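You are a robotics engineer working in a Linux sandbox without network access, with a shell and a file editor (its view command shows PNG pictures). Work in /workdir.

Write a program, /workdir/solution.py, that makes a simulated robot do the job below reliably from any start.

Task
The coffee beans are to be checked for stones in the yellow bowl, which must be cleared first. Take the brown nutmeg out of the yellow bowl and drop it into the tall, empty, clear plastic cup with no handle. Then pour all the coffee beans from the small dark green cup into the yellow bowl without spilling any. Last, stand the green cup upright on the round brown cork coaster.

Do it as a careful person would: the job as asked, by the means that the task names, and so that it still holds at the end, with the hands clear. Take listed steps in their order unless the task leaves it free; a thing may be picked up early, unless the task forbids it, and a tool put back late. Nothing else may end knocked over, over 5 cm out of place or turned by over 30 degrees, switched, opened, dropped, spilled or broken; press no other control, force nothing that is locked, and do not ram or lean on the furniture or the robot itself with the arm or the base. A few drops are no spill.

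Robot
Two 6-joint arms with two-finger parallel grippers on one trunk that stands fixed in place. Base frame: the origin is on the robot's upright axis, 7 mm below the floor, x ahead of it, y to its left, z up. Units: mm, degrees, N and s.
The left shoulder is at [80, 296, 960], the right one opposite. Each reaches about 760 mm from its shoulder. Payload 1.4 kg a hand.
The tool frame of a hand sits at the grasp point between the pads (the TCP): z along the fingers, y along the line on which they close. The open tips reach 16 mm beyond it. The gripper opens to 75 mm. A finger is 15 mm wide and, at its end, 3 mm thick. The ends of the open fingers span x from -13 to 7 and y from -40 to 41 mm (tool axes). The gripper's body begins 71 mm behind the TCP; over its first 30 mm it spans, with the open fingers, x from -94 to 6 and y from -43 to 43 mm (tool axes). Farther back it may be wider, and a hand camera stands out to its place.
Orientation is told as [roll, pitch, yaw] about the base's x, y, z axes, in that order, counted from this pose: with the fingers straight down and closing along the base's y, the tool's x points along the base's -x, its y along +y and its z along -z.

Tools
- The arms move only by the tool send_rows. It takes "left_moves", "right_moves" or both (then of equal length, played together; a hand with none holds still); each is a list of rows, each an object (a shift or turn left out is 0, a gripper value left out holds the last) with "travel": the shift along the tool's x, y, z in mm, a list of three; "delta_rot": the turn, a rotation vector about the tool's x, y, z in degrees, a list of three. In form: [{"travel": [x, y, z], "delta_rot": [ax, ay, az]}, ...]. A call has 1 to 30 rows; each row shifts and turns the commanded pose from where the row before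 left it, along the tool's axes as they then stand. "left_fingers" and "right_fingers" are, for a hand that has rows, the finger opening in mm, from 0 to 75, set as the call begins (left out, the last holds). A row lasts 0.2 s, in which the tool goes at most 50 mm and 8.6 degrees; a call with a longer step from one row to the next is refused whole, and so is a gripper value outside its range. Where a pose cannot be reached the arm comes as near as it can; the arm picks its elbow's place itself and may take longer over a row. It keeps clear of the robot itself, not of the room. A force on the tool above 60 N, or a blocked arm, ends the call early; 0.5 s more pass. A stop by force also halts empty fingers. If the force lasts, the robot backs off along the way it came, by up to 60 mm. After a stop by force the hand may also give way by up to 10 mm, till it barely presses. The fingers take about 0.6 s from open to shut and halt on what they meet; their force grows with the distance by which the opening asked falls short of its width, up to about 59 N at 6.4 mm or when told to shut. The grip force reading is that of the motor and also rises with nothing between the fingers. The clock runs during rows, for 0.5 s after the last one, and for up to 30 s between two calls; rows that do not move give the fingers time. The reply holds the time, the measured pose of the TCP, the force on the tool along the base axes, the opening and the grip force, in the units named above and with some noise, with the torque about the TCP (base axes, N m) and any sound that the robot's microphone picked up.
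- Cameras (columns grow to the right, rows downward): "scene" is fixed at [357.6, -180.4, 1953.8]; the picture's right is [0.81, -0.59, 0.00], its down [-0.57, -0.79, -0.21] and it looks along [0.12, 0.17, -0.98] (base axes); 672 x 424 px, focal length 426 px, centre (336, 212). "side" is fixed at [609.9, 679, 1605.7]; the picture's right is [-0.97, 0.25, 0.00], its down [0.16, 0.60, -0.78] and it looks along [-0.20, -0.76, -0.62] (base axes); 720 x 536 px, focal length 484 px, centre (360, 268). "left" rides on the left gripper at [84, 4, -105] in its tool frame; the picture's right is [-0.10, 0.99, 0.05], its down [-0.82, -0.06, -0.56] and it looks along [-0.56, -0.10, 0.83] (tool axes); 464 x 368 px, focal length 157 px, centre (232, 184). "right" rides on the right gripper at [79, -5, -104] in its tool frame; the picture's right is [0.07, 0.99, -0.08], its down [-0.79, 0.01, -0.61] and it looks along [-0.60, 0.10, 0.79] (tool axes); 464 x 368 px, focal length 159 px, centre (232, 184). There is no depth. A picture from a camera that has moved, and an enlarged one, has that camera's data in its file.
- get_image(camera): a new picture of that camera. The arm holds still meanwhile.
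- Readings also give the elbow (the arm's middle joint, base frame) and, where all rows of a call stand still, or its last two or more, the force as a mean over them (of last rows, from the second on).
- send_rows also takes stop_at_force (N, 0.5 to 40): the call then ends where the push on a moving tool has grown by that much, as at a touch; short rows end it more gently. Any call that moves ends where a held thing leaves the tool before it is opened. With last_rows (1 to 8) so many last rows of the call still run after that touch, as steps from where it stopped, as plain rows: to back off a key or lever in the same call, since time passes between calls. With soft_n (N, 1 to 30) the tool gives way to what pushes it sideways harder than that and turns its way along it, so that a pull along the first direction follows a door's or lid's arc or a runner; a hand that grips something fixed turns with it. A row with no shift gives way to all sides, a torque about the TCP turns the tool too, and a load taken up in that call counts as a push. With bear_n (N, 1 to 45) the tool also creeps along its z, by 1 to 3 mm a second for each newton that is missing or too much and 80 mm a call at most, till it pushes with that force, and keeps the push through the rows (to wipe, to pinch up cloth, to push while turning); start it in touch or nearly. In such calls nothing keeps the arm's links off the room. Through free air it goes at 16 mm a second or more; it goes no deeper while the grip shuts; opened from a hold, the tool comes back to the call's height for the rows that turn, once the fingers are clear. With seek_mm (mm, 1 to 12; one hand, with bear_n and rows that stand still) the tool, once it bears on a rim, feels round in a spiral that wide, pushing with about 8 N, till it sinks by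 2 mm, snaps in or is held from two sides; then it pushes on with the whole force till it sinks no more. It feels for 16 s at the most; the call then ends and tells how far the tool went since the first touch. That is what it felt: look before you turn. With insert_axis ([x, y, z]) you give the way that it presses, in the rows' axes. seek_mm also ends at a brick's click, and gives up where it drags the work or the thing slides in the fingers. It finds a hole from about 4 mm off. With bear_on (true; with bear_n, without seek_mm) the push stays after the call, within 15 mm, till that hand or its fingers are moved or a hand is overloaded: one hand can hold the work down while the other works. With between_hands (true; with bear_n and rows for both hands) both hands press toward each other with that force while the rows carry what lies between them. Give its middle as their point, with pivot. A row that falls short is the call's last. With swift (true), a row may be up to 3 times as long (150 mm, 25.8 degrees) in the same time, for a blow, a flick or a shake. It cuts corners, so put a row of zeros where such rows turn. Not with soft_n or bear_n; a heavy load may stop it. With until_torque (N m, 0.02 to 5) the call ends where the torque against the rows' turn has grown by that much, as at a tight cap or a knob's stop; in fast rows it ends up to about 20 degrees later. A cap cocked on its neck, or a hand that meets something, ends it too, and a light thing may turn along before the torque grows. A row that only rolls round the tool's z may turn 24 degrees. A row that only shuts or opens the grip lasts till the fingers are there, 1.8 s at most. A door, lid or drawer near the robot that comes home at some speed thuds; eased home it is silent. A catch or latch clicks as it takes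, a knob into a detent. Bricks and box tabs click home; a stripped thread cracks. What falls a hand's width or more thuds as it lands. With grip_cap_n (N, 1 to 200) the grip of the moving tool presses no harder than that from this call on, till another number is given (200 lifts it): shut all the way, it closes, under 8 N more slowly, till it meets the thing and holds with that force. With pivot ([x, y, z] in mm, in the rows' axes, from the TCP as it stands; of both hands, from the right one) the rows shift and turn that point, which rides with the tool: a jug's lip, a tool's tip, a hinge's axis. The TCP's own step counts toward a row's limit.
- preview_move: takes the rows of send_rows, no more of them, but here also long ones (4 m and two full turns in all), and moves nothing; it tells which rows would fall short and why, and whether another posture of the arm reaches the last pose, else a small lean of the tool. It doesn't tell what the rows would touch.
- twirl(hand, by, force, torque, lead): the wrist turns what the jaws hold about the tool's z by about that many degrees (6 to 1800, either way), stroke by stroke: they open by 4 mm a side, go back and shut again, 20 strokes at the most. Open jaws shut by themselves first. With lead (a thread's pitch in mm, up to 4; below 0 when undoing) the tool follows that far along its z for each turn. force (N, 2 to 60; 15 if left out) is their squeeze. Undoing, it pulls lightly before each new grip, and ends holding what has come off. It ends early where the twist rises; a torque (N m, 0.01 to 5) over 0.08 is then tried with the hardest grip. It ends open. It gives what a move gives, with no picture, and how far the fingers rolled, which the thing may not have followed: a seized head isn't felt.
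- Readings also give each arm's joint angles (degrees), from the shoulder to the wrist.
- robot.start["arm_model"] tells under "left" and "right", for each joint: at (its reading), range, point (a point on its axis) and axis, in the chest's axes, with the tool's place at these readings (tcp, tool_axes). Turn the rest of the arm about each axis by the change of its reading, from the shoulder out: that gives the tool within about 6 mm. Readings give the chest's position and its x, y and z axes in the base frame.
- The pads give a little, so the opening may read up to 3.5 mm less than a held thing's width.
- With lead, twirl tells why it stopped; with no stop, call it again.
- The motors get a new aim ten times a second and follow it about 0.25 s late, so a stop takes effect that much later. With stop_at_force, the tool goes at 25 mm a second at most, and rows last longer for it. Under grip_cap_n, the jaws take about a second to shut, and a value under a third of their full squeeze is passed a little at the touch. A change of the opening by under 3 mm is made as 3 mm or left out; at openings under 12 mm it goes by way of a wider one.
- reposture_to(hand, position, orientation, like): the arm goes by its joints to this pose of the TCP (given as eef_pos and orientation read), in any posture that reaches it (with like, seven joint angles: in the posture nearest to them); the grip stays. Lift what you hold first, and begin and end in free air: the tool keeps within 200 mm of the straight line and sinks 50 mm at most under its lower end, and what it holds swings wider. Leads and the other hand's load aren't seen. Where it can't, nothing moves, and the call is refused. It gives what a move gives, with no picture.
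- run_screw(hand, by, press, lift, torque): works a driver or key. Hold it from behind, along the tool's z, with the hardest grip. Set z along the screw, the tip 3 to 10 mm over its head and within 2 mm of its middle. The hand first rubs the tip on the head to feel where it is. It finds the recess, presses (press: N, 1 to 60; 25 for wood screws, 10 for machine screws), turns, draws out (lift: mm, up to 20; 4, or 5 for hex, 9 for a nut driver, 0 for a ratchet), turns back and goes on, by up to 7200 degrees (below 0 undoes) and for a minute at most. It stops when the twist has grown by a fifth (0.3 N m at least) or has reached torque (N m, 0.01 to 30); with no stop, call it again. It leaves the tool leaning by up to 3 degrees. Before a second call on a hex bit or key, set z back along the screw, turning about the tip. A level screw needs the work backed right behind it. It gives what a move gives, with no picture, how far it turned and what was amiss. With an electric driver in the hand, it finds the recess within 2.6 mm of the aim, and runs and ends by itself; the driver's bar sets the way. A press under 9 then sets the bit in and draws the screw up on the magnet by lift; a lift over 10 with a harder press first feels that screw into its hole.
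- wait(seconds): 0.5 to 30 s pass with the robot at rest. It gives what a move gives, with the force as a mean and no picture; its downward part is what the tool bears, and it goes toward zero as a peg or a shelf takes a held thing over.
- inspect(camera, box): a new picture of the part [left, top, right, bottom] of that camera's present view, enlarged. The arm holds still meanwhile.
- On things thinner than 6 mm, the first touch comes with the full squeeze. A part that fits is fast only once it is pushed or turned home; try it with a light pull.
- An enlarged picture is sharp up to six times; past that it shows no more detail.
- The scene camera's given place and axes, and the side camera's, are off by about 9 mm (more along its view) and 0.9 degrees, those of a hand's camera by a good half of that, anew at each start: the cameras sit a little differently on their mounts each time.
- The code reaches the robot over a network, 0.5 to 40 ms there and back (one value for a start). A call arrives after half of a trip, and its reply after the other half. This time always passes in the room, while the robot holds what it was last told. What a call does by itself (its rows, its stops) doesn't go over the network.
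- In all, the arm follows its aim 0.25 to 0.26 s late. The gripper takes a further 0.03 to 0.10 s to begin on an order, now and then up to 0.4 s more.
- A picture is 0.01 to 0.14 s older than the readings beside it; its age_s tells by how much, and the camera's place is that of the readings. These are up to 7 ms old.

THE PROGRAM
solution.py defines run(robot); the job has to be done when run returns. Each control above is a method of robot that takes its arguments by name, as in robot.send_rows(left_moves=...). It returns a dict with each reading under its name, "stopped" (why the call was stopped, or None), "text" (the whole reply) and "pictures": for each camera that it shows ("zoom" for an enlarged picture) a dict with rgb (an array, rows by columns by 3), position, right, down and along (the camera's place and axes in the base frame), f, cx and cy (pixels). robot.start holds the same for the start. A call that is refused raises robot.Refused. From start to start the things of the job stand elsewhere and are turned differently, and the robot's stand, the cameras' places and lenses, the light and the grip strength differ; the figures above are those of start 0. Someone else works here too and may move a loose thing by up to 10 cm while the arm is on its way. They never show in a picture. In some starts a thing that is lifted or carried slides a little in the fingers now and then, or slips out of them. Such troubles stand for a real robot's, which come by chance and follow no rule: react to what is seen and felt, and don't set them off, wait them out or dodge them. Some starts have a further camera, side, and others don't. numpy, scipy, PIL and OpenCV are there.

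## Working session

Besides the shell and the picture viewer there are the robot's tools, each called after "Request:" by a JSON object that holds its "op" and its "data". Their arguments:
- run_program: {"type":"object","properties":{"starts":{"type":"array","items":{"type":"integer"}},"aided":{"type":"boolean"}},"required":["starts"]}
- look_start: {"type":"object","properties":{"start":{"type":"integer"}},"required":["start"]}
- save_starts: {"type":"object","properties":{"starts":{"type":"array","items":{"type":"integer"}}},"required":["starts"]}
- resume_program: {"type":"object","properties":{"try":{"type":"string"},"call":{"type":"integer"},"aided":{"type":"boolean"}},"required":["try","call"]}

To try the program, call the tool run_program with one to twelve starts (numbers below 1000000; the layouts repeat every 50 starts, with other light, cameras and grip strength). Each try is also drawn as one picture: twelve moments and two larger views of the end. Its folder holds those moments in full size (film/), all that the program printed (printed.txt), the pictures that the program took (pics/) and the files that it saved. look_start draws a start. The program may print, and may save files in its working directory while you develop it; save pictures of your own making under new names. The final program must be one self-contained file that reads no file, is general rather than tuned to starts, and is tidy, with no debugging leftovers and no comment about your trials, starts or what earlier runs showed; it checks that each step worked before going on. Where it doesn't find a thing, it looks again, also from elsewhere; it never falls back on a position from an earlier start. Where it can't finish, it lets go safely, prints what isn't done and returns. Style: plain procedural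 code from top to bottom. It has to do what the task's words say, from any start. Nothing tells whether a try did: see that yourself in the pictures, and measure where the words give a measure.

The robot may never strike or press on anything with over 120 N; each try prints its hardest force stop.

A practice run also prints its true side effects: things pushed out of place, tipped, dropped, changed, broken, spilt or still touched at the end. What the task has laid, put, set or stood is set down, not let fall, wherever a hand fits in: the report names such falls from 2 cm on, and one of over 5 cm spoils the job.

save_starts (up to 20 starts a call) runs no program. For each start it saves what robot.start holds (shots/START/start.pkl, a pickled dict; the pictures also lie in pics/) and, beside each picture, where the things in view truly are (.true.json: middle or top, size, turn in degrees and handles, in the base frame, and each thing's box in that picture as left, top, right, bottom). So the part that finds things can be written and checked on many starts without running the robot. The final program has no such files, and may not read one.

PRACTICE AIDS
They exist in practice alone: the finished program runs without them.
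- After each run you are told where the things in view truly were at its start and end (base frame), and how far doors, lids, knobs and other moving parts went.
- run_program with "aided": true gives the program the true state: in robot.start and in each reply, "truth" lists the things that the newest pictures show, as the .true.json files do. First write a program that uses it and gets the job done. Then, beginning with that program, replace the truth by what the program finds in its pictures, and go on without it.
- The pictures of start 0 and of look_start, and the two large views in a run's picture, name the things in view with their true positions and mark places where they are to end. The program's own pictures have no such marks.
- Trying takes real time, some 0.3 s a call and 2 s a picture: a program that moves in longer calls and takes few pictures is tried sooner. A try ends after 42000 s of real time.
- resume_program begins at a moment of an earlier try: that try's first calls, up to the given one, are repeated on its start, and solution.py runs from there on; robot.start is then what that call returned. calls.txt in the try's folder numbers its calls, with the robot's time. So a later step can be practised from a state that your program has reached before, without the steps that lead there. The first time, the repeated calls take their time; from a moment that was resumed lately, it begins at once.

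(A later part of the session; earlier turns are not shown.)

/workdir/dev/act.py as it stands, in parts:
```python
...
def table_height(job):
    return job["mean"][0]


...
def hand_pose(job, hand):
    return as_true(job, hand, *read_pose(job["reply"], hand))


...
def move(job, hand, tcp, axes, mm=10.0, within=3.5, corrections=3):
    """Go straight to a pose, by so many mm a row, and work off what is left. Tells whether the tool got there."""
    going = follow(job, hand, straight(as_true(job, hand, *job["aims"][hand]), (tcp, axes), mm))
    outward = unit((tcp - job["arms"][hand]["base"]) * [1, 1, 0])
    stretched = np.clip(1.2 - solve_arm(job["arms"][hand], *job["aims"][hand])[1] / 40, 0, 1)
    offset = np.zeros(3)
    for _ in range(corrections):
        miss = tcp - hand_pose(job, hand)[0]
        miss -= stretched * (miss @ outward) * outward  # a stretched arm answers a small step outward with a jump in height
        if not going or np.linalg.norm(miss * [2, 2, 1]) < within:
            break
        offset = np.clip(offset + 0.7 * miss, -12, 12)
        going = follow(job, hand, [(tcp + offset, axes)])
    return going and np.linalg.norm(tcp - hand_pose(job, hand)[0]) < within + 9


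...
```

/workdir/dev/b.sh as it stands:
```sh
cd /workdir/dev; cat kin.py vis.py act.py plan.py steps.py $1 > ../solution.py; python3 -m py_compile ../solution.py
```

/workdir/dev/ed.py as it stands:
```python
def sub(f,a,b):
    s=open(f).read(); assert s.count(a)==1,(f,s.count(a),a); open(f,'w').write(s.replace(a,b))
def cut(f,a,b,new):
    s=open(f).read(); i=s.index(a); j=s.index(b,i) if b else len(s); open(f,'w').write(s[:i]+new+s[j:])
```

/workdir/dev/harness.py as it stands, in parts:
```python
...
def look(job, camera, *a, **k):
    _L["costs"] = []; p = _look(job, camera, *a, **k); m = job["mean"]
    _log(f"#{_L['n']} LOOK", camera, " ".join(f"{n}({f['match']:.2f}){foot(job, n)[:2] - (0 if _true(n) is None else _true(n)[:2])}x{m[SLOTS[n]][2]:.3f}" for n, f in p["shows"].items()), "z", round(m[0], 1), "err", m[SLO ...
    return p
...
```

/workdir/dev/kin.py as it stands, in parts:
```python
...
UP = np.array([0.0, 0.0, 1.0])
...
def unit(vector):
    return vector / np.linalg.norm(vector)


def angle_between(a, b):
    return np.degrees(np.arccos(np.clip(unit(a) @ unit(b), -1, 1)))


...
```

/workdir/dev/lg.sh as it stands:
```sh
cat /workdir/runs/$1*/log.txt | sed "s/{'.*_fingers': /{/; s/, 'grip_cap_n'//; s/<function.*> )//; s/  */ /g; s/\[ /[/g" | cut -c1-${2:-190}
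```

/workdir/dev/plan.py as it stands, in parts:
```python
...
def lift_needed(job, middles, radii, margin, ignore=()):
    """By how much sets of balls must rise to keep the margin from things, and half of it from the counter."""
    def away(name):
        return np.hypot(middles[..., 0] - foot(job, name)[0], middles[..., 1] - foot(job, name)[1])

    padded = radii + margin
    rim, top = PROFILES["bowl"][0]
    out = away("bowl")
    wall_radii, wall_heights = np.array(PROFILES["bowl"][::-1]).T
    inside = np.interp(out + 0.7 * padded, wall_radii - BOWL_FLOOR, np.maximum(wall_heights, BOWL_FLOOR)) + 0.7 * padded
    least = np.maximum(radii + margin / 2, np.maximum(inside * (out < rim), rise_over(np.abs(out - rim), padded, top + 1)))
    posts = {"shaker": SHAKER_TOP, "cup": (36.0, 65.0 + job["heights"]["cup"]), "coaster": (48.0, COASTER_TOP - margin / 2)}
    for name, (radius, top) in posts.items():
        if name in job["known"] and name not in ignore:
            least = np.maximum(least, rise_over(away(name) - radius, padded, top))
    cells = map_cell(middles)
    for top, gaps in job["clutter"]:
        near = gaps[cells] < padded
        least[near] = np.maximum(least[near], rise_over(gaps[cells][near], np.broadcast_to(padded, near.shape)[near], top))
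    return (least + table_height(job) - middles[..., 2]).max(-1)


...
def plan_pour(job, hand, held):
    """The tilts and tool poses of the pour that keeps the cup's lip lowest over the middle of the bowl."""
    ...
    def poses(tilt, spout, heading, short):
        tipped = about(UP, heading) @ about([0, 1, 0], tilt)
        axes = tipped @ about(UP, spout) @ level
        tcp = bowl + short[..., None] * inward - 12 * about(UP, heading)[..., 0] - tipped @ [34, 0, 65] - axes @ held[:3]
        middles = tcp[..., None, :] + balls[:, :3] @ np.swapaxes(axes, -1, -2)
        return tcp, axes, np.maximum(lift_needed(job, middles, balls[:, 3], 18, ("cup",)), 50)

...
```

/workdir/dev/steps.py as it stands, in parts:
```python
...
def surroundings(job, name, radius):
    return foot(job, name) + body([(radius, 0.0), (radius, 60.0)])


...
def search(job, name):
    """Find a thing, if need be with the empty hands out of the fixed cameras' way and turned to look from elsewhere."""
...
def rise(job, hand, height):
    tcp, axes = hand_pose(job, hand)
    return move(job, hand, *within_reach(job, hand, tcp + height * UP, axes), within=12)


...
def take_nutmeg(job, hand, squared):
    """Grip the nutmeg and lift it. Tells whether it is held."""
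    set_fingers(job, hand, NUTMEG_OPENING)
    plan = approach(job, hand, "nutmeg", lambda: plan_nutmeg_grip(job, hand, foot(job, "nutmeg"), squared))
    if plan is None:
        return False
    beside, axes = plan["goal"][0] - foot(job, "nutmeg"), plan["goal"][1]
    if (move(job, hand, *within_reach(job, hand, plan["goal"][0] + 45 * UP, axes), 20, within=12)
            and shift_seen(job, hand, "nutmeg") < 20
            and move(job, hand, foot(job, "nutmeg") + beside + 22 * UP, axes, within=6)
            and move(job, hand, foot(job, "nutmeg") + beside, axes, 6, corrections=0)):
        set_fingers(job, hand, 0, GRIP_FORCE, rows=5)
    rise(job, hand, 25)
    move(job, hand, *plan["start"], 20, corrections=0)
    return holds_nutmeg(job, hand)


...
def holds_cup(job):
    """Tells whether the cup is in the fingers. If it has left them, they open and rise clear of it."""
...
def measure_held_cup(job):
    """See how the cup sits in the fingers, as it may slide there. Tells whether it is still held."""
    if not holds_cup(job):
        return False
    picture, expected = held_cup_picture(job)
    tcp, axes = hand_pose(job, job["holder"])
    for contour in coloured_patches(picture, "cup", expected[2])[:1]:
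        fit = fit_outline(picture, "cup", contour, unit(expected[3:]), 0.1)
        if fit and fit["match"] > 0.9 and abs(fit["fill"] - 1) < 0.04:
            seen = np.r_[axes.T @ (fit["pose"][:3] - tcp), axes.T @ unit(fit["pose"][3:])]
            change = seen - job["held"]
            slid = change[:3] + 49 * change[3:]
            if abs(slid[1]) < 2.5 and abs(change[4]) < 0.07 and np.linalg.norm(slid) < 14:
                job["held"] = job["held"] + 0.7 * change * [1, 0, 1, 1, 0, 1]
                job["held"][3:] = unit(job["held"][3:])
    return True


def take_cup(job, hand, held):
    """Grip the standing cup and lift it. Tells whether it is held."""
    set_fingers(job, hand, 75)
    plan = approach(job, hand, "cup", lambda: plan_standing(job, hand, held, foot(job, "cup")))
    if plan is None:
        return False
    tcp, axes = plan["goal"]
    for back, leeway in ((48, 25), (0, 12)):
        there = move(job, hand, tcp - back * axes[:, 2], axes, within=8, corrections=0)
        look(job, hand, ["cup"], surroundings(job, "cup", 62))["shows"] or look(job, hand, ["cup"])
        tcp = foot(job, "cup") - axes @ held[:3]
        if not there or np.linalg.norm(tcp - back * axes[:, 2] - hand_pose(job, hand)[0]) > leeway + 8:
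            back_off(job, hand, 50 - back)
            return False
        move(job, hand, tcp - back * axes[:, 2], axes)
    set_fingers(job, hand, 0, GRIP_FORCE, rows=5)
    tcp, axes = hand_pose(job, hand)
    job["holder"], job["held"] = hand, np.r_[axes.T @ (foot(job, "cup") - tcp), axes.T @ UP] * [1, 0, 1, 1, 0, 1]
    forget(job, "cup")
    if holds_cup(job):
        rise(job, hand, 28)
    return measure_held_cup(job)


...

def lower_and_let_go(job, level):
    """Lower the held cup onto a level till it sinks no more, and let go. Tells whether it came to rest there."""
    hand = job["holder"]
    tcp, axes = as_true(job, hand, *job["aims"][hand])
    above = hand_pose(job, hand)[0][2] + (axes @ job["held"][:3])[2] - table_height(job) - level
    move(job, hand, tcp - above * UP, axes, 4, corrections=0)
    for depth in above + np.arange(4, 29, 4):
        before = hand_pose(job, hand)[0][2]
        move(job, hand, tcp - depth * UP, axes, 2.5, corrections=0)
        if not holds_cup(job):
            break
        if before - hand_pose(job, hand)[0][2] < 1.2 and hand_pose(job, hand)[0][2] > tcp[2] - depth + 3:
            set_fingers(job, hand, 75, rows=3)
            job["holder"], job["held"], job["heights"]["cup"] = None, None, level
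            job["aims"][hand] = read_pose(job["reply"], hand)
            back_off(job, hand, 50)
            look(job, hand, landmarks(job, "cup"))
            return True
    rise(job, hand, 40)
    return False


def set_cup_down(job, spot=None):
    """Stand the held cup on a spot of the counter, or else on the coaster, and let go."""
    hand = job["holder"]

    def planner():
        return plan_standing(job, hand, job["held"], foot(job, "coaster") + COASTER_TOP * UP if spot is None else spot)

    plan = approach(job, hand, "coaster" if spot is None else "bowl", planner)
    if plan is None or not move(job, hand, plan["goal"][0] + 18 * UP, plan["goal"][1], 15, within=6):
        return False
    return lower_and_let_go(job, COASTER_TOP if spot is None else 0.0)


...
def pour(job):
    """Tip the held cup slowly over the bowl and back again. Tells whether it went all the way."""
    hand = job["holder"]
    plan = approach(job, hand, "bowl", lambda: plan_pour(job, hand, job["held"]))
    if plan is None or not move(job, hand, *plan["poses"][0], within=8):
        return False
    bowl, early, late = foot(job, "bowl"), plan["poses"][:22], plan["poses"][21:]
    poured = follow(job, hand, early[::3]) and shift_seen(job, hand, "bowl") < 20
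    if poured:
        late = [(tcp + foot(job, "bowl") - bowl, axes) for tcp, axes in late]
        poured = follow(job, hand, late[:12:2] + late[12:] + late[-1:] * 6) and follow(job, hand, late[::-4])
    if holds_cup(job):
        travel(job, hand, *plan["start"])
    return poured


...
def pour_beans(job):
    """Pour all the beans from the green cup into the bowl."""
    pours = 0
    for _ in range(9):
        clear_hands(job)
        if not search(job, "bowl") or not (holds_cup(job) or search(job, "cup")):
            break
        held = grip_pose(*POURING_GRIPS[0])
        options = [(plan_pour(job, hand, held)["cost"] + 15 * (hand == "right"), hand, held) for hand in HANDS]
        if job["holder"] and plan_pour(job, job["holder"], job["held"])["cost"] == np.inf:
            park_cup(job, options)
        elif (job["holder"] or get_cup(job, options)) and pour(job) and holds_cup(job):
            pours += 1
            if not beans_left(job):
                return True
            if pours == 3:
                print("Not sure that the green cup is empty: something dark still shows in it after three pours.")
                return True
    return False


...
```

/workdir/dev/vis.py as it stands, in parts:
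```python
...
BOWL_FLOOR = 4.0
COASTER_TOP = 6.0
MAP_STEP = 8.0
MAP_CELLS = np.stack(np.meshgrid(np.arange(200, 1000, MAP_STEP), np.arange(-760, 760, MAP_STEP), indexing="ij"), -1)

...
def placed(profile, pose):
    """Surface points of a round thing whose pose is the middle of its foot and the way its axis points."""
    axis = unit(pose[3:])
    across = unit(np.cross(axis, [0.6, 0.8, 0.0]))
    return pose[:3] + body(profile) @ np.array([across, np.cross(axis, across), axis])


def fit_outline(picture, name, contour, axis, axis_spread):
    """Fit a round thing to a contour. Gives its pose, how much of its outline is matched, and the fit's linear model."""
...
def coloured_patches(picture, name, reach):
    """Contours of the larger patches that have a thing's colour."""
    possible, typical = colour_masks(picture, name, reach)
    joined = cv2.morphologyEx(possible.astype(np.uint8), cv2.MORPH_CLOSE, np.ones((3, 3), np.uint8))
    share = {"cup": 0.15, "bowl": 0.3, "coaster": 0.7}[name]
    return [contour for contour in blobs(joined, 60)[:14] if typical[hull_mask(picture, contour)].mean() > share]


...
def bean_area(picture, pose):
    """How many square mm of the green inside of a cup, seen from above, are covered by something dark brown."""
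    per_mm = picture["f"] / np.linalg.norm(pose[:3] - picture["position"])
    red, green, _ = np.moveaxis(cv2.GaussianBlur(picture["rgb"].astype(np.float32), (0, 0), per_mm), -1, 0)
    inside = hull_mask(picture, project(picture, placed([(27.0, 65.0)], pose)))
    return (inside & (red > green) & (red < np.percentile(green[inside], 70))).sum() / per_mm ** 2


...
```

```bash
cd /workdir/dev && python3 - <<'E'
from ed import *
cut('steps.py','''    for contour in coloured_patches(picture, "cup", expected[2])[:1]:''','def take_cup','''    for contour in coloured_patches(picture, "cup", 0.035 * picture["f"])[:1]:
        fit = fit_outline(picture, "cup", contour, unit(expected[3:]), 0.1)
        if fit and fit["match"] > 0.75 and 0.9 < fit["fill"] < 1.3:
            rim = job["held"][:3] + CUP_HEIGHT * job["held"][3:]
            slid = axes.T @ (fit["pose"][:3] + CUP_HEIGHT * unit(fit["pose"][3:]) - tcp) - rim
            tipped = axes.T @ unit(fit["pose"][3:]) - job["held"][3:]
            side_on = np.sin(np.radians(angle_between(picture["position"] - expected[:3], expected[3:])))
            if abs(slid[1]) < 4 and np.linalg.norm(slid) < 45:
                trust = np.array([1, 0, 1]) * (1 if np.linalg.norm(slid) > 10 else 0.6)
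                axis = unit(job["held"][3:] + trust * side_on * tipped)
                job["held"] = np.r_[rim + trust * slid - CUP_HEIGHT * axis, axis]
    return True


def grip_is_firm(job):
    """Tells whether the pads still lie on the middle of the cup's wall, so that it can be tipped."""
    base, axis = job["held"][:3], job["held"][3:]
    return 33 < -base @ axis < 61 and np.linalg.norm(np.cross(base, axis)) < 15


''')
sub('vis.py','COASTER_TOP = 6.0\n','COASTER_TOP = 6.0\nCUP_HEIGHT = 65.0\n')
sub('plan.py','(36.0, 65.0 + job','(36.0, CUP_HEIGHT + job')
sub('plan.py','[34, 0, 65]','[34, 0, CUP_HEIGHT]')
sub('vis.py','placed([(27.0, 65.0)]','placed([(27.0, CUP_HEIGHT)]')
sub('act.py','''        if not going or np.linalg.norm(miss * [2, 2, 1]) < within:
''','''        if not going or np.linalg.norm(miss * [2, 2, 1]) < within or np.linalg.norm(miss) > within + 9:
''')
sub('steps.py','''    if plan is None or not move(job, hand, plan["goal"][0] + 18 * UP, plan["goal"][1], 15, within=6):
        return False
    return lower_and_let_go(job, COASTER_TOP if spot is None else 0.0)
''','''    if plan is None:
        return False
    level = COASTER_TOP if spot is None else 0.0
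    if move(job, hand, plan["goal"][0] + 18 * UP, plan["goal"][1], 15, within=6):
        return lower_and_let_go(job, level)
    if holds_cup(job):
        if 26 < cup_clearance(job, level) < 45:  # held up on the way down: the cup hangs lower than it was seen to
            job["held"][:3] -= hand_pose(job, hand)[1].T @ UP * cup_clearance(job, level)
        rise(job, hand, 25)
    return False
''')
sub('steps.py','''def lower_and_let_go(job, level):''','''def cup_clearance(job, level):
    """How high the held cup's foot is above a level."""
    tcp, axes = hand_pose(job, job["holder"])
    return (tcp + axes @ job["held"][:3])[2] - table_height(job) - level


def lower_and_let_go(job, level):''')
sub('steps.py','''    above = hand_pose(job, hand)[0][2] + (axes @ job["held"][:3])[2] - table_height(job) - level
''','''    above = cup_clearance(job, level)
''')
sub('steps.py','''    if plan is None or not move(job, hand, *plan["poses"][0], within=8):''','''    if plan is None or not grip_is_firm(job) or not move(job, hand, *plan["poses"][0], within=8):''')
sub('steps.py','''        if job["holder"] and plan_pour(job, job["holder"], job["held"])["cost"] == np.inf:''','''        if job["holder"] and not (grip_is_firm(job) and plan_pour(job, job["holder"], job["held"])["cost"] < np.inf):''')
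sub('steps.py','''        look(job, hand, ["cup"], surroundings(job, "cup", 62))["shows"] or look(job, hand, ["cup"])
''','''        if not look(job, hand, ["cup"], surroundings(job, "cup", 62))["shows"]:
            look(job, hand, ["cup"])
''')
E
sh b.sh harness.py; python3 - <<'E'
import glob,re,numpy as np
# how large are misses at first leg in recent runs
for d in sorted(glob.glob('/workdir/runs/01[89]*')):
    for l in open(d+'/log.txt'):
        m=re.search(r' n(\d+) .* e \[([^\]]*)\]',l)
        if m and int(m[1])<30 and np.linalg.norm(np.array(m[2].split(),float))>7: print(d[-9:],l[:70].strip())
E
```

```text
_start305 #31 r t28 n3 [549 -95 927] e [0 1 7] q [25 42 61 48 99 12] F 6 w 50.0
_start305 #32 r t29 n1 [549 -96 925] e [0 0 9] q [24 42 61 47 99 12] F 2 w 50.0
_start305 #94 l t145 n18 [ 591  -92 1017] e [ 2 -2  7] q [29 47 58 16 75 85] F 4
start1012 #115 l t148 n4 [502 220 979] e [10 -4 16] q [ 10   8 105  20  90   0]
start1012 #116 l t149 n1 [500 221 979] e [14 -6 27] q [ 10   7 108  17  90   0]
start1012 #117 l t149 n1 [498 221 980] e [18 -8 29] q [ 10   6 110  15  90   0]
start1012 #118 l t150 n1 [498 222 980] e [18 -9 28] q [ 10   6 110  15  89   0]
start1012 #134 l t155 n3 [500 223 976] e [ 7 -1 13] q [ 10   9 105  22  90   0]
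start1012 #135 l t156 n1 [499 222 977] e [11 -2 23] q [ 10   7 108  18  90   0]
start1012 #136 l t157 n1 [498 223 977] e [15 -3 26] q [ 10   6 109  17  90   0]
start1012 #137 l t158 n1 [498 223 977] e [17 -3 26] q [ 10   6 110  16  90   0]
start1012 #138 l t160 n9 [512 221 974] e [31 -5 54] q [ 10   7 113   7  90   0]
start1012 #139 l t161 n2 [514 220 973] e [33 -6 58] q [ 10   7 114   6  90   0]
start1012 #140 l t162 n3 [486 225 921] e [ 5 -1  5] q [ 10  10 116  10  90   0]
start1016 #80 l t108 n2 [529 332 938] e [0 0 8] q [ 14  38  82  54 135 -96] F 4
start1016 #81 l t110 n3 [530 331 938] e [0 0 9] q [ 15  38  82  54 135 -96] F 1
```

Request:
{"op": "run_program", "data": {"starts": [1012]}}

```text
start 1012: the program ran to its end; ended at 155 s after 120 calls; force stops 0; side effects: none; picture: runs/020_start1012/film.png
truly, at the start (base frame, mm): nutmeg middle [599.0, -177.0, 900.0], turned -88.0 degrees; shaker cup middle [617.0, -330.0, 962.0], turned -76.0 degrees; coffee bean cup middle [471.0, -52.0, 920.0], turned -71.0 degrees; yellow bowl middle [599.0, -177.0, 918.0], turned -88.0 degrees; coaster middle [494.0, 224.0, 890.0], turned 82.0 degrees; coffee tin middle [580.0, 392.0, 932.0], turned -71.0 degrees; glass middle [481.0, -287.0, 635.0], turned 93.0 degrees; plate middle [530.0, 375.0, 674.0], turned -47.0 degrees; plate middle [530.0, 375.0, 669.0], turned 42.0 degrees; plate middle [530.0, 375.0, 663.0], turned -122.0 degrees; plate middle [530.0, 375.0, 657.0], turned -23.0 degrees; tall glass middle [487.0, 170.0, 655.0], turned -19.0 degrees; plate middle [529.0, 375.0, 651.0], turned 130.0 degrees; ramekin middle [453.0, -427.0, 610.0], turned -58.0 degrees; plate middle [530.0, 375.0, 646.0], turned -99.0 degrees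; glass middle [469.0, -159.0, 635.0], turned 66.0 degrees
truly, at the end (base frame, mm): 
truly, parts that move: microwave door turns from 0 (shut) to 100 (open) degrees: 0 at the start, 0 to 0 on the way, 0 at the end; microwave stop button slides from 0 (shut) to 2 (open) mm: -0 at the start, -0 to -0 on the way, -0 at the end; microwave time dial turns from 0 (shut) to 330 (open) degrees: -0 at the start, -0 to -0 on the way, -0 at the end; microwave start button slides from 0 (shut) to 2 (open) mm: -0 at the start, -0 to -0 on the way, -0 at the end; milk frother switch slides from 0 (shut) to 16 (open) mm: 0 at the start, 0 to 0 on the way, 0 at the end; milk frother whisk turns from 0 (shut) to 360 (open) degrees: 0 at the start, 0 to 0 on the way, 0 at the end; coffee maker switch slides from 0 (shut) to 16 (open) mm: 0 at the start, 0 to 0 on the way, 0 at the end
```

```bash
cd /workdir/dev && sh lg.sh 020 170 | tail -32
```

```text
#98 l t133 n4 [457 -28 978] e [0 -1 -1] q [40 26 80 32 91 0] F 4 w 74.8 
#99 LOOK left cup(0.81)[485.9 -40.2]x1.004 z 884.4 err [0.1 1.6 -0.8 0.7 11.3 -7.1] [2]
#100 l t134 n1 [458 -29 976] e [0 0 0] q [40 27 80 32 91 0] F 5 w 74.8 
#101 l t135 n5 [481 -49 940] e [-1 0 0] q [40 35 75 29 91 0] F 12 w 74.8 
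#102 LOOK left cup(1.73)[485.8 -40.4]x1.003 z 884.6 err [0.2 1.6 -0.9 1.6 10.4 -8.9] [3]
#103 l t136 n1 [482 -49 940] e [1 -1 -1] q [40 35 75 29 91 0] F 4 w 74.8 
#104 l t138 n5 [482 -49 941] e [1 -1 -1] q [40 35 75 28 91 0] F 6 w 67.9 0 
#105 l t139 n3 [483 -49 969] e [1 0 1] q [40 34 70 34 91 0] F 3 w 67.9 
 == measure_held_cup () -> True [27.7 0. 37.3 -35.5 0. -44.6] 0.1s
 == take_cup (left,[27.8 0. 39.3 -0.6 0. -0.8]) -> True 0.8s
#107 l t143 n15 [498 212 1005] e [1 1 -1] q [12 11 93 36 92 2] F 1 w 67.9 
 == travel (left,[498.6 221.1 997. ],arr) -> True 0.3s
#108 LOOK scene z 884.6 err [0.9 -0.8 0. 0.4 2.5 -7.3] []
#109 LOOK left coaster(1.03)[500.2 222.1]x1.050 z 884.3 err [-0.2 1.7 -0.7 0.9 -0.7 -6. ] [5]
 == measure_held_cup () -> True [27.3 0. 37.4 -35.1 0. -44.9] 0.1s
 == approach (left,coaster,f) -> {cost:4.02,goal:([498.7 222.4 936.5],arr),start:([498.7 222.4 996.5],arr)} 0.6s
#111 l t144 n4 [498 224 962] e [0 1 1] q [10 12 102 26 91 0] F 2 w 67.9 
#112 l t146 n5 [498 224 943] e [0 1 2] q [10 13 105 22 91 0] F 1 w 67.9 
#113 l t147 n2 [501 224 943] e [3 1 6] q [10 13 105 21 91 0] F 1 w 67.9 
#114 l t148 n3 [501 224 942] e [3 1 5] q [10 13 105 21 91 0] F 2 w 75.0 75 
#115 l t150 n7 [469 231 984] e [-1 2 -1] q [10 5 106 29 90 0] F 3 w 75.0 
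#116 l t151 n3 [464 232 1028] e [0 2 -1] q [10 3 97 39 90 0] F 3 w 75.0 
#117 LOOK left cup(0.82)[507. 223.2]x1.003 z 884.3 err [-0.3 1.7 -0.8 0.8 -0.5 -5.6] [9]
 == lower_and_let_go (6.00) -> True 0.2s
 == set_cup_down () -> True 0.8s
#118 l t155 n12 [270 302 1099] e [0 2 -1] q [-1 -22 95 80 89 -1] F 1 w 75.0 
 == travel (left,[270.8 299.6 1094.4],arr) -> True 0.2s
#119 LOOK scene cup(0.83)[503.3 224.5]x1.002 z 884.3 err [0.9 -0.8 0. 0.4 2.4 -6.7] [5]
 == find (cup) -> . 0.3s
#120 LOOK scene cup(0.83)[503.1 224.4]x1.002 z 884.3 err [0.9 -0.9 0. 0.3 3. -6.5] [6]
 == off_centre () -> 4.47 0.2s
 == stand_cup () -> True 6.1s
```

View /workdir/runs/020_start1012/film.png

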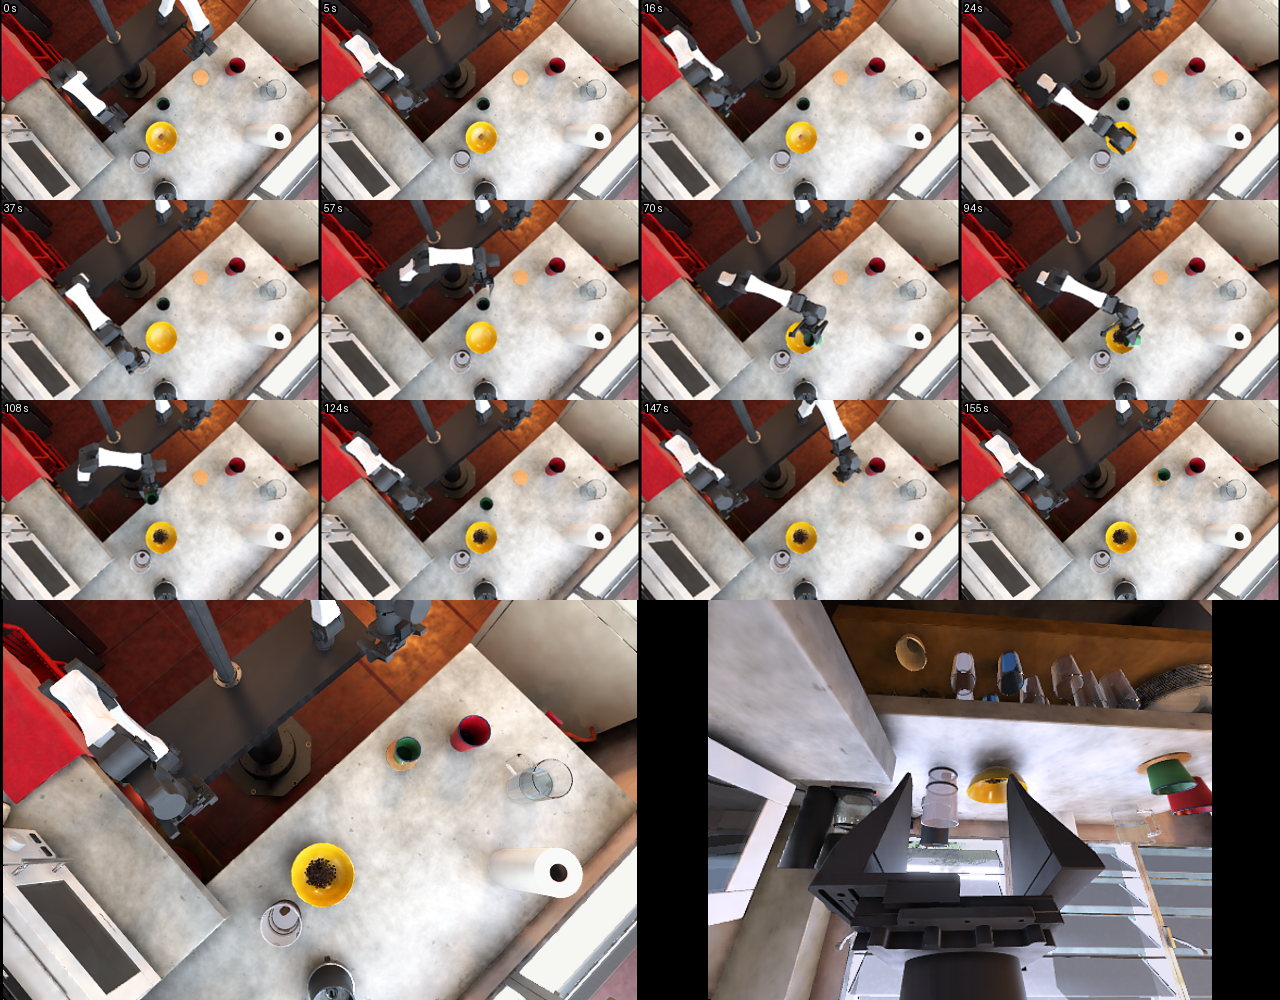

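Request:
{"op": "run_program", "data": {"starts": [1000,1001,1002,1003,1004,1005,1006,1007,1009,1010]}}

```text
start 1000: the program ran to its end; ended at 170 s after 145 calls; force stops 0; side effects: none; picture: runs/021_start1000/film.png
truly, at the start (base frame, mm): nutmeg middle [557.0, -72.0, 901.0], turned -86.0 degrees; shaker cup middle [544.0, -274.0, 962.0], turned -107.0 degrees; coffee bean cup middle [514.0, 162.0, 920.0], turned -68.0 degrees; yellow bowl middle [557.0, -72.0, 918.0], turned -86.0 degrees; coaster middle [652.0, 246.0, 890.0], turned 74.0 degrees; tall glass middle [437.0, 216.0, 655.0], turned -17.0 degrees; tall glass middle [427.0, 128.0, 655.0], turned 3.0 degrees; glass middle [465.0, -254.0, 635.0], turned 94.0 degrees; glass middle [413.0, -164.0, 635.0], turned 107.0 degrees; ramekin middle [445.0, -357.0, 610.0], turned -78.0 degrees; plate middle [474.0, 422.0, 675.0], turned -45.0 degrees; plate middle [474.0, 422.0, 669.0], turned 44.0 degrees; plate middle [474.0, 422.0, 663.0], turned -120.0 degrees; coffee tin middle [519.0, 497.0, 933.0], turned -69.0 degrees; plate middle [474.0, 422.0, 657.0], turned -22.0 degrees; plate middle [473.0, 422.0, 651.0], turned 131.0 degrees
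truly, at the end (base frame, mm): nutmeg middle [533.0, -259.0, 901.0], turned -143.0 degrees; shaker cup middle [544.0, -274.0, 962.0], turned -107.0 degrees; coffee bean cup middle [652.0, 248.0, 926.0], turned -54.0 degrees; yellow bowl middle [557.0, -72.0, 918.0], turned -86.0 degrees; coaster middle [653.0, 246.0, 890.0], turned 74.0 degrees; microwave door middle [308.0, -617.0, 1113.0], turned to 0.0 degrees (shut 0.0, open 100.0); coffee tin middle [519.0, 497.0, 933.0], turned -69.0 degrees; microwave time dial middle [57.0, -608.0, 1118.0], turned to -0.0 degrees (shut 0.0, open 330.0); microwave start button middle [36.0, -619.0, 1022.0], slid to -0.0 (shut 0.0, open 2.0)
truly, parts that move: microwave door turns from 0 (shut) to 100 (open) degrees: 0 at the start, 0 to 0 on the way, 0 at the end; microwave stop button slides from 0 (shut) to 2 (open) mm: -0 at the start, -0 to -0 on the way, -0 at the end; microwave time dial turns from 0 (shut) to 330 (open) degrees: -0 at the start, -0 to -0 on the way, -0 at the end; microwave start button slides from 0 (shut) to 2 (open) mm: -0 at the start, -0 to -0 on the way, -0 at the end; milk frother switch slides from 0 (shut) to 16 (open) mm: 0 at the start, 0 to 0 on the way, 0 at the end; coffee maker switch slides from 0 (shut) to 16 (open) mm: 0 at the start, 0 to 0 on the way, 0 at the end

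start 1001: the program ran to its end; ended at 134 s after 98 calls; force stops 0; side effects: none; picture: runs/021_start1001/film.png
truly, at the start (base frame, mm): nutmeg middle [565.0, -122.0, 889.0], turned -86.0 degrees; shaker cup middle [546.0, -419.0, 951.0], turned -20.0 degrees; coffee bean cup middle [477.0, 31.0, 909.0], turned 4.0 degrees; yellow bowl middle [565.0, -122.0, 907.0], turned -86.0 degrees; coaster middle [488.0, 215.0, 879.0], turned 121.0 degrees; coffee tin middle [529.0, 447.0, 921.0], turned -69.0 degrees; glass middle [425.0, -259.0, 624.0], turned 138.0 degrees; tall glass middle [444.0, 207.0, 643.0], turned -17.0 degrees; plate middle [481.0, 413.0, 663.0], turned -46.0 degrees; plate middle [481.0, 413.0, 658.0], turned 44.0 degrees; plate middle [481.0, 412.0, 652.0], turned -120.0 degrees; plate middle [481.0, 413.0, 646.0], turned -22.0 degrees; tall glass middle [403.0, 128.0, 643.0], turned -13.0 degrees; ramekin middle [438.0, -393.0, 599.0], turned -32.0 degrees; plate middle [481.0, 413.0, 640.0], turned 131.0 degrees; plate middle [481.0, 413.0, 634.0], turned -97.0 degrees
truly, at the end (base frame, mm): 
truly, parts that move: microwave door turns from 0 (shut) to 100 (open) degrees: 0 at the start, 0 to 0 on the way, 0 at the end; microwave stop button slides from 0 (shut) to 2 (open) mm: -0 at the start, -0 to -0 on the way, -0 at the end; microwave start button slides from 0 (shut) to 2 (open) mm: -0 at the start, -0 to -0 on the way, -0 at the end; microwave time dial turns from 0 (shut) to 330 (open) degrees: -0 at the start, -0 to -0 on the way, -0 at the end; milk frother switch slides from 0 (shut) to 16 (open) mm: 0 at the start, 0 to 0 on the way, 0 at the end; coffee maker switch slides from 0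 (shut) to 16 (open) mm: 0 at the start, 0 to 0 on the way, 0 at the end; coffee maker lid turns from 0 (shut) to 110 (open) degrees: 105 at the start, 105 to 105 on the way, 105 at the end

start 1002: the program ran to its end; ended at 126 s after 92 calls; force stops 0; side effects: none; picture: runs/021_start1002/film.png
truly, at the start (base frame, mm): nutmeg middle [546.0, 68.0, 894.0], turned -84.0 degrees; shaker cup middle [498.0, -174.0, 956.0], turned -94.0 degrees; coffee bean cup middle [482.0, 237.0, 913.0], turned -34.0 degrees; yellow bowl middle [546.0, 68.0, 911.0], turned -84.0 degrees; coaster middle [493.0, 425.0, 883.0], turned -65.0 degrees; tall glass middle [396.0, 243.0, 648.0], turned -54.0 degrees; tall glass middle [447.0, 121.0, 648.0], turned 37.0 degrees; plate middle [461.0, 414.0, 668.0], turned -43.0 degrees; glass middle [471.0, -242.0, 628.0], turned 117.0 degrees; plate middle [460.0, 414.0, 663.0], turned 46.0 degrees; plate middle [460.0, 413.0, 657.0], turned -118.0 degrees; ramekin middle [460.0, -365.0, 603.0], turned -76.0 degrees; plate middle [460.0, 414.0, 650.0], turned -19.0 degrees; plate middle [460.0, 413.0, 645.0], turned 133.0 degrees; tall glass middle [524.0, 230.0, 648.0], turned -170.0 degrees; plate middle [461.0, 414.0, 639.0], turned -95.0 degrees
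truly, at the end (base frame, mm): nutmeg middle [497.0, -180.0, 894.0], turned -120.0 degrees; shaker cup middle [498.0, -174.0, 956.0], turned -94.0 degrees; coffee bean cup middle [493.0, 415.0, 919.0], turned 122.0 degrees; yellow bowl middle [546.0, 68.0, 911.0], turned -84.0 degrees; coaster middle [493.0, 428.0, 883.0], turned -65.0 degrees; microwave door middle [333.0, -631.0, 1106.0], turned to 0.0 degrees (shut 0.0, open 100.0); microwave time dial middle [82.0, -631.0, 1111.0], turned to -0.0 degrees (shut 0.0, open 330.0); microwave stop button middle [105.0, -638.0, 1015.0], slid to -0.0 (shut 0.0, open 2.0); microwave start button middle [61.0, -643.0, 1015.0], slid to -0.0 (shut 0.0, open 2.0); coffee tin middle [488.0, 635.0, 926.0], turned -67.0 degrees
truly, parts that move: microwave door turns from 0 (shut) to 100 (open) degrees: 0 at the start, 0 to 0 on the way, 0 at the end; microwave stop button slides from 0 (shut) to 2 (open) mm: -0 at the start, -0 to -0 on the way, -0 at the end; microwave time dial turns from 0 (shut) to 330 (open) degrees: -0 at the start, -0 to -0 on the way, -0 at the end; microwave start button slides from 0 (shut) to 2 (open) mm: -0 at the start, -0 to -0 on the way, -0 at the end; milk frother switch slides from 0 (shut) to 16 (open) mm: 0 at the start, 0 to 0 on the way, 0 at the end

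start 1003: the program ran to its end; ended at 165 s after 133 calls; force stops 0; side effects: none; picture: runs/021_start1003/film.png
truly, at the start (base frame, mm): nutmeg middle [579.0, -103.0, 894.0], turned -86.0 degrees; shaker cup middle [555.0, -270.0, 956.0], turned 32.0 degrees; coffee bean cup middle [662.0, 64.0, 914.0], turned -60.0 degrees; yellow bowl middle [579.0, -103.0, 912.0], turned -86.0 degrees; coaster middle [554.0, 323.0, 885.0], turned -14.0 degrees; coffee tin middle [538.0, 465.0, 927.0], turned -68.0 degrees; plate middle [498.0, 321.0, 669.0], turned -45.0 degrees; plate middle [498.0, 321.0, 663.0], turned 44.0 degrees; plate middle [498.0, 321.0, 657.0], turned -119.0 degrees; glass middle [437.0, -252.0, 629.0], turned 124.0 degrees; plate middle [498.0, 321.0, 651.0], turned -21.0 degrees; plate middle [498.0, 321.0, 645.0], turned 132.0 degrees; plate middle [498.0, 321.0, 640.0], turned -96.0 degrees; plate middle [498.0, 321.0, 634.0], turned 13.0 degrees; plate middle [498.0, 321.0, 629.0], turned -141.0 degrees; glass middle [490.0, -335.0, 629.0], turned 115.0 degrees
truly, at the end (base frame, mm): nutmeg middle [635.0, -300.0, 894.0], turned -57.0 degrees; shaker cup middle [637.0, -285.0, 956.0], turned 30.0 degrees; coffee bean cup middle [556.0, 328.0, 920.0], turned -40.0 degrees; yellow bowl middle [579.0, -103.0, 912.0], turned -86.0 degrees; coaster middle [556.0, 324.0, 885.0], turned -14.0 degrees; coffee tin middle [538.0, 465.0, 927.0], turned -68.0 degrees; microwave door middle [340.0, -719.0, 1107.0], turned to 0.0 degrees (shut 0.0, open 100.0)
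truly, parts that move: microwave door turns from 0 (shut) to 100 (open) degrees: 0 at the start, 0 to 0 on the way, 0 at the end; milk frother switch slides from 0 (shut) to 16 (open) mm: 0 at the start, 0 to 0 on the way, 0 at the end; coffee maker switch slides from 0 (shut) to 16 (open) mm: 0 at the start, 0 to 0 on the way, 0 at the end

start 1004: the program ran to its end; ended at 201 s after 157 calls; force stops 0; side effects: none; picture: runs/021_start1004/film.png
truly, at the start (base frame, mm): nutmeg middle [531.0, -273.0, 898.0], turned -95.0 degrees; shaker cup middle [443.0, -544.0, 960.0], turned 28.0 degrees; coffee bean cup middle [622.0, -125.0, 918.0], turned -61.0 degrees; yellow bowl middle [531.0, -273.0, 916.0], turned -95.0 degrees; coaster middle [642.0, -15.0, 888.0], turned -138.0 degrees; coffee tin middle [583.0, 295.0, 930.0], turned -78.0 degrees; plate middle [520.0, 153.0, 672.0], turned -54.0 degrees; plate middle [519.0, 153.0, 667.0], turned 35.0 degrees; plate middle [519.0, 153.0, 661.0], turned -129.0 degrees; ramekin middle [370.0, -612.0, 608.0], turned -87.0 degrees; plate middle [520.0, 153.0, 655.0], turned -31.0 degrees; glass middle [404.0, -492.0, 633.0], turned 105.0 degrees; plate middle [519.0, 153.0, 649.0], turned 122.0 degrees; plate middle [520.0, 153.0, 644.0], turned -106.0 degrees; plate middle [520.0, 153.0, 638.0], turned 4.0 degrees; plate middle [519.0, 153.0, 632.0], turned -151.0 degrees
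truly, at the end (base frame, mm): nutmeg middle [451.0, -541.0, 900.0], turned -145.0 degrees; shaker cup middle [443.0, -544.0, 960.0], turned 28.0 degrees; coffee bean cup middle [648.0, -13.0, 924.0], turned -66.0 degrees; yellow bowl middle [532.0, -274.0, 916.0], turned -95.0 degrees; coaster middle [647.0, -12.0, 888.0], turned -138.0 degrees; coffee tin middle [583.0, 295.0, 930.0], turned -78.0 degrees
truly, parts that move: microwave door turns from 0 (shut) to 100 (open) degrees: 0 at the start, 0 to 0 on the way, 0 at the end; milk frother switch slides from 0 (shut) to 16 (open) mm: 0 at the start, 0 to 0 on the way, 0 at the end; coffee maker switch slides from 0 (shut) to 16 (open) mm: 0 at the start, 0 to 0 on the way, 0 at the end

start 1005: the program ran to its end; ended at 128 s after 93 calls; force stops 0; side effects: none; picture: runs/021_start1005/film.png
truly, at the start (base frame, mm): nutmeg middle [547.0, -90.0, 896.0], turned -86.0 degrees; shaker cup middle [491.0, -249.0, 958.0], turned 102.0 degrees; coffee bean cup middle [503.0, 139.0, 916.0], turned 179.0 degrees; yellow bowl middle [547.0, -90.0, 914.0], turned -86.0 degrees; coaster middle [589.0, 362.0, 886.0], turned 112.0 degrees; microwave door middle [297.0, -606.0, 1109.0], turned to 0.0 degrees (shut 0.0, open 100.0); coffee tin middle [509.0, 479.0, 928.0], turned -69.0 degrees; microwave turntable middle [301.0, -801.0, 1021.0], turned to 0.0 degrees (shut 0.0, open 90.0); toaster oven door middle [288.0, -657.0, 1372.0], turned to -0.0 degrees (shut 0.0, open 88.0); plate middle [462.0, 434.0, 670.0], turned -45.0 degrees; tall glass middle [426.0, 228.0, 651.0], turned -17.0 degrees; plate middle [462.0, 434.0, 665.0], turned 44.0 degrees; plate middle [462.0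, 433.0, 659.0], turned -120.0 degrees; plate middle [462.0, 434.0, 647.0], turned 131.0 degrees; tall glass middle [438.0, 142.0, 651.0], turned 34.0 degrees
truly, at the end (base frame, mm): nutmeg middle [474.0, -245.0, 896.0], turned -46.0 degrees; shaker cup middle [491.0, -249.0, 958.0], turned 102.0 degrees; coffee bean cup middle [593.0, 362.0, 922.0], turned -155.0 degrees; yellow bowl middle [547.0, -90.0, 914.0], turned -86.0 degrees; coaster middle [591.0, 365.0, 886.0], turned 112.0 degrees; microwave door middle [297.0, -606.0, 1109.0], turned to 0.0 degrees (shut 0.0, open 100.0); coffee tin middle [509.0, 479.0, 928.0], turned -69.0 degrees; toaster oven door middle [288.0, -657.0, 1372.0], turned to -0.0 degrees (shut 0.0, open 88.0)
truly, parts that move: microwave door turns from 0 (shut) to 100 (open) degrees: 0 at the start, 0 to 0 on the way, 0 at the end; microwave turntable turns from 0 (shut) to 90 (open) degrees: 0 at the start, 0 to 0 on the way, 0 at the end; toaster oven door turns from 0 (shut) to 88 (open) degrees: -0 at the start, -0 to -0 on the way, -0 at the end; milk frother switch slides from 0 (shut) to 16 (open) mm: 0 at the start, 0 to 0 on the way, 0 at the end; milk frother whisk turns from 0 (shut) to 360 (open) degrees: 0 at the start, 0 to 0 on the way, 0 at the end; coffee maker switch slides from 0 (shut) to 16 (open) mm: 0 at the start, 0 to 0 on the way, 0 at the end

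start 1006: the program ran to its end; ended at 132 s after 92 calls; force stops 0; side effects: none; picture: runs/021_start1006/film.png
truly, at the start (base frame, mm): nutmeg middle [593.0, -88.0, 887.0], turned -94.0 degrees; shaker cup middle [446.0, -279.0, 949.0], turned 2.0 degrees; coffee bean cup middle [503.0, 115.0, 906.0], turned 74.0 degrees; yellow bowl middle [593.0, -88.0, 904.0], turned -94.0 degrees; coaster middle [569.0, 329.0, 877.0], turned -48.0 degrees; plate middle [570.0, 285.0, 661.0], turned -53.0 degrees; plate middle [570.0, 285.0, 656.0], turned 36.0 degrees; plate middle [570.0, 285.0, 650.0], turned -128.0 degrees; plate middle [570.0, 286.0, 644.0], turned -29.0 degrees; coffee tin middle [634.0, 480.0, 919.0], turned -77.0 degrees; plate middle [569.0, 285.0, 638.0], turned 123.0 degrees; glass middle [428.0, -380.0, 621.0], turned 76.0 degrees; plate middle [570.0, 286.0, 632.0], turned -105.0 degrees; plate middle [570.0, 285.0, 627.0], turned 5.0 degrees; plate middle [569.0, 286.0, 621.0], turned -150.0 degrees; plate middle [570.0, 285.0, 615.0], turned -28.0 degrees
truly, at the end (base frame, mm): nutmeg middle [433.0, -285.0, 887.0], turned -44.0 degrees; shaker cup middle [446.0, -279.0, 949.0], turned 2.0 degrees; coffee bean cup middle [571.0, 331.0, 913.0], turned -120.0 degrees; yellow bowl middle [595.0, -87.0, 904.0], turned -94.0 degrees; coaster middle [575.0, 330.0, 877.0], turned -47.0 degrees; microwave door middle [262.0, -721.0, 1100.0], turned to 0.0 degrees (shut 0.0, open 100.0); coffee tin middle [634.0, 480.0, 919.0], turned -77.0 degrees
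truly, parts that move: microwave door turns from 0 (shut) to 100 (open) degrees: 0 at the start, 0 to 0 on the way, 0 at the end; microwave stop button slides from 0 (shut) to 2 (open) mm: -0 at the start, -0 to -0 on the way, -0 at the end; milk frother switch slides from 0 (shut) to 16 (open) mm: 0 at the start, 0 to 0 on the way, 0 at the end

start 1007: the program ran to its end; ended at 133 s after 103 calls; force stops 0; side effects: none; picture: runs/021_start1007/film.png
truly, at the start (base frame, mm): nutmeg middle [530.0, -146.0, 893.0], turned -87.0 degrees; shaker cup middle [470.0, -328.0, 955.0], turned 69.0 degrees; coffee bean cup middle [503.0, 30.0, 912.0], turned 162.0 degrees; yellow bowl middle [530.0, -146.0, 910.0], turned -87.0 degrees; coaster middle [558.0, 187.0, 883.0], turned -167.0 degrees; coffee tin middle [495.0, 422.0, 925.0], turned -69.0 degrees; glass middle [416.0, -276.0, 627.0], turned 151.0 degrees; glass middle [432.0, -172.0, 627.0], turned 109.0 degrees; glass middle [378.0, -81.0, 627.0], turned 113.0 degrees; tall glass middle [534.0, -268.0, 647.0], turned -159.0 degrees; ramekin middle [440.0, -435.0, 603.0], turned -60.0 degrees; glass middle [415.0, 12.0, 627.0], turned -49.0 degrees; milk frother switch middle [712.0, -292.0, 899.0], slid to 0.0 (shut 0.0, open 16.0); plate middle [448.0, 391.0, 667.0], turned -46.0 degrees; tall glass middle [537.0, 20.0, 647.0], turned 40.0 degrees; plate middle [447.0, 391.0, 662.0], turned 44.0 degrees
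truly, at the end (base frame, mm): nutmeg middle [458.0, -319.0, 893.0], turned 170.0 degrees; shaker cup middle [470.0, -328.0, 955.0], turned 69.0 degrees; coffee bean cup middle [557.0, 188.0, 919.0], turned -56.0 degrees; yellow bowl middle [532.0, -148.0, 910.0], turned -87.0 degrees; coaster middle [558.0, 187.0, 883.0], turned -167.0 degrees; coffee tin middle [495.0, 422.0, 925.0], turned -69.0 degrees; microwave door middle [276.0, -647.0, 1106.0], turned to 0.0 degrees (shut 0.0, open 100.0)
truly, parts that move: milk frother switch slides from 0 (shut) to 16 (open) mm: 0 at the start, 0 to 0 on the way, 0 at the end; microwave door turns from 0 (shut) to 100 (open) degrees: 0 at the start, 0 to 0 on the way, 0 at the end; coffee maker switch slides from 0 (shut) to 16 (open) mm: 0 at the start, 0 to 0 on the way, 0 at the end; milk frother whisk turns from 0 (shut) to 360 (open) degrees: 0 at the start, 0 to 0 on the way, 0 at the end

start 1009: the program ran to its end; ended at 131 s after 104 calls; force stops 0; side effects: none; picture: runs/021_start1009/film.png
truly, at the start (base frame, mm): nutmeg middle [582.0, -36.0, 902.0], turned -96.0 degrees; shaker cup middle [558.0, -262.0, 964.0], turned 88.0 degrees; coffee bean cup middle [548.0, 113.0, 922.0], turned -54.0 degrees; yellow bowl middle [582.0, -36.0, 920.0], turned -96.0 degrees; coaster middle [502.0, 288.0, 892.0], turned -31.0 degrees; glass middle [445.0, -304.0, 637.0], turned 104.0 degrees; glass middle [462.0, -214.0, 637.0], turned 99.0 degrees; tall glass middle [461.0, 183.0, 657.0], turned -69.0 degrees; ramekin middle [408.0, -422.0, 612.0], turned -88.0 degrees; plate middle [574.0, 339.0, 676.0], turned -56.0 degrees; plate middle [573.0, 339.0, 671.0], turned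 34.0 degrees; glass middle [471.0, -124.0, 637.0], turned 61.0 degrees; plate middle [573.0, 339.0, 665.0], turned -130.0 degrees; tall glass middle [568.0, -326.0, 657.0], turned -153.0 degrees; plate middle [574.0, 340.0, 659.0], turned -32.0 degrees; plate middle [573.0, 339.0, 653.0], turned 121.0 degrees
truly, at the end (base frame, mm): nutmeg middle [580.0, -260.0, 903.0], turned -111.0 degrees; shaker cup middle [558.0, -262.0, 964.0], turned 88.0 degrees; coffee bean cup middle [504.0, 287.0, 928.0], turned -38.0 degrees; yellow bowl middle [582.0, -36.0, 920.0], turned -96.0 degrees; coaster middle [502.0, 288.0, 892.0], turned -31.0 degrees; microwave door middle [227.0, -655.0, 1115.0], turned to 0.0 degrees (shut 0.0, open 100.0); microwave time dial middle [-18.0, -601.0, 1120.0], turned to -0.0 degrees (shut 0.0, open 330.0); microwave stop button middle [2.0, -613.0, 1023.0], slid to -0.0 (shut 0.0, open 2.0); microwave start button middle [-41.0, -608.0, 1023.0], slid to -0.0 (shut 0.0, open 2.0)
truly, parts that move: milk frother switch slides from 0 (shut) to 16 (open) mm: 0 at the start, 0 to 0 on the way, 0 at the end; microwave door turns from 0 (shut) to 100 (open) degrees: 0 at the start, 0 to 0 on the way, 0 at the end; microwave time dial turns from 0 (shut) to 330 (open) degrees: -0 at the start, -0 to -0 on the way, -0 at the end; microwave stop button slides from 0 (shut) to 2 (open) mm: -0 at the start, -0 to -0 on the way, -0 at the end; microwave start button slides from 0 (shut) to 2 (open) mm: -0 at the start, -0 to -0 on the way, -0 at the end; coffee maker switch slides from 0 (shut) to 16 (open) mm: 0 at the start, 0 to 0 on the way, 0 at the end

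start 1010: the program ran to its end; ended at 126 s after 97 calls; force stops 0; side effects: none; picture: runs/021_start1010/film.png
truly, at the start (base frame, mm): nutmeg middle [594.0, 50.0, 887.0], turned -87.0 degrees; shaker cup middle [461.0, -234.0, 948.0], turned 8.0 degrees; coffee bean cup middle [565.0, 296.0, 906.0], turned 11.0 degrees; yellow bowl middle [594.0, 50.0, 904.0], turned -87.0 degrees; coaster middle [506.0, 431.0, 877.0], turned 120.0 degrees; microwave door middle [351.0, -634.0, 1099.0], turned to 0.0 degrees (shut 0.0, open 100.0); microwave time dial middle [100.0, -624.0, 1104.0], turned to -0.0 degrees (shut 0.0, open 330.0); microwave start button middle [78.0, -634.0, 1008.0], slid to -0.0 (shut 0.0, open 2.0); plate middle [523.0, 404.0, 661.0], turned -46.0 degrees; tall glass middle [499.0, 218.0, 641.0], turned 28.0 degrees; plate middle [523.0, 404.0, 655.0], turned 44.0 degrees; plate middle [523.0, 404.0, 649.0], turned -120.0 degrees; plate middle [523.0, 404.0, 643.0], turned -22.0 degrees; plate middle [522.0, 404.0, 637.0], turned 131.0 degrees; plate middle [523.0, 404.0, 632.0], turned -97.0 degrees; plate middle [523.0, 404.0, 626.0], turned 13.0 degrees
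truly, at the end (base frame, mm): nutmeg middle [467.0, -227.0, 891.0], turned 86.0 degrees; shaker cup middle [461.0, -234.0, 948.0], turned 8.0 degrees; coffee bean cup middle [507.0, 434.0, 912.0], turned 26.0 degrees; yellow bowl middle [594.0, 50.0, 904.0], turned -87.0 degrees; coaster middle [507.0, 431.0, 877.0], turned 120.0 degrees; microwave door middle [351.0, -634.0, 1099.0], turned to 0.0 degrees (shut 0.0, open 100.0); microwave time dial middle [100.0, -624.0, 1104.0], turned to -0.0 degrees (shut 0.0, open 330.0); microwave start button middle [78.0, -634.0, 1008.0], slid to -0.0 (shut 0.0, open 2.0)
truly, parts that move: microwave door turns from 0 (shut) to 100 (open) degrees: 0 at the start, 0 to 0 on the way, 0 at the end; microwave time dial turns from 0 (shut) to 330 (open) degrees: -0 at the start, -0 to -0 on the way, -0 at the end; microwave start button slides from 0 (shut) to 2 (open) mm: -0 at the start, -0 to -0 on the way, -0 at the end; microwave turntable turns from 0 (shut) to 90 (open) degrees: 0 at the start, 0 to 0 on the way, 0 at the end; toaster oven door turns from 0 (shut) to 88 (open) degrees: -0 at the start, -0 to -0 on the way, -0 at the end; milk frother switch slides from 0 (shut) to 16 (open) mm: 0 at the start, 0 to 0 on the way, 0 at the end
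```

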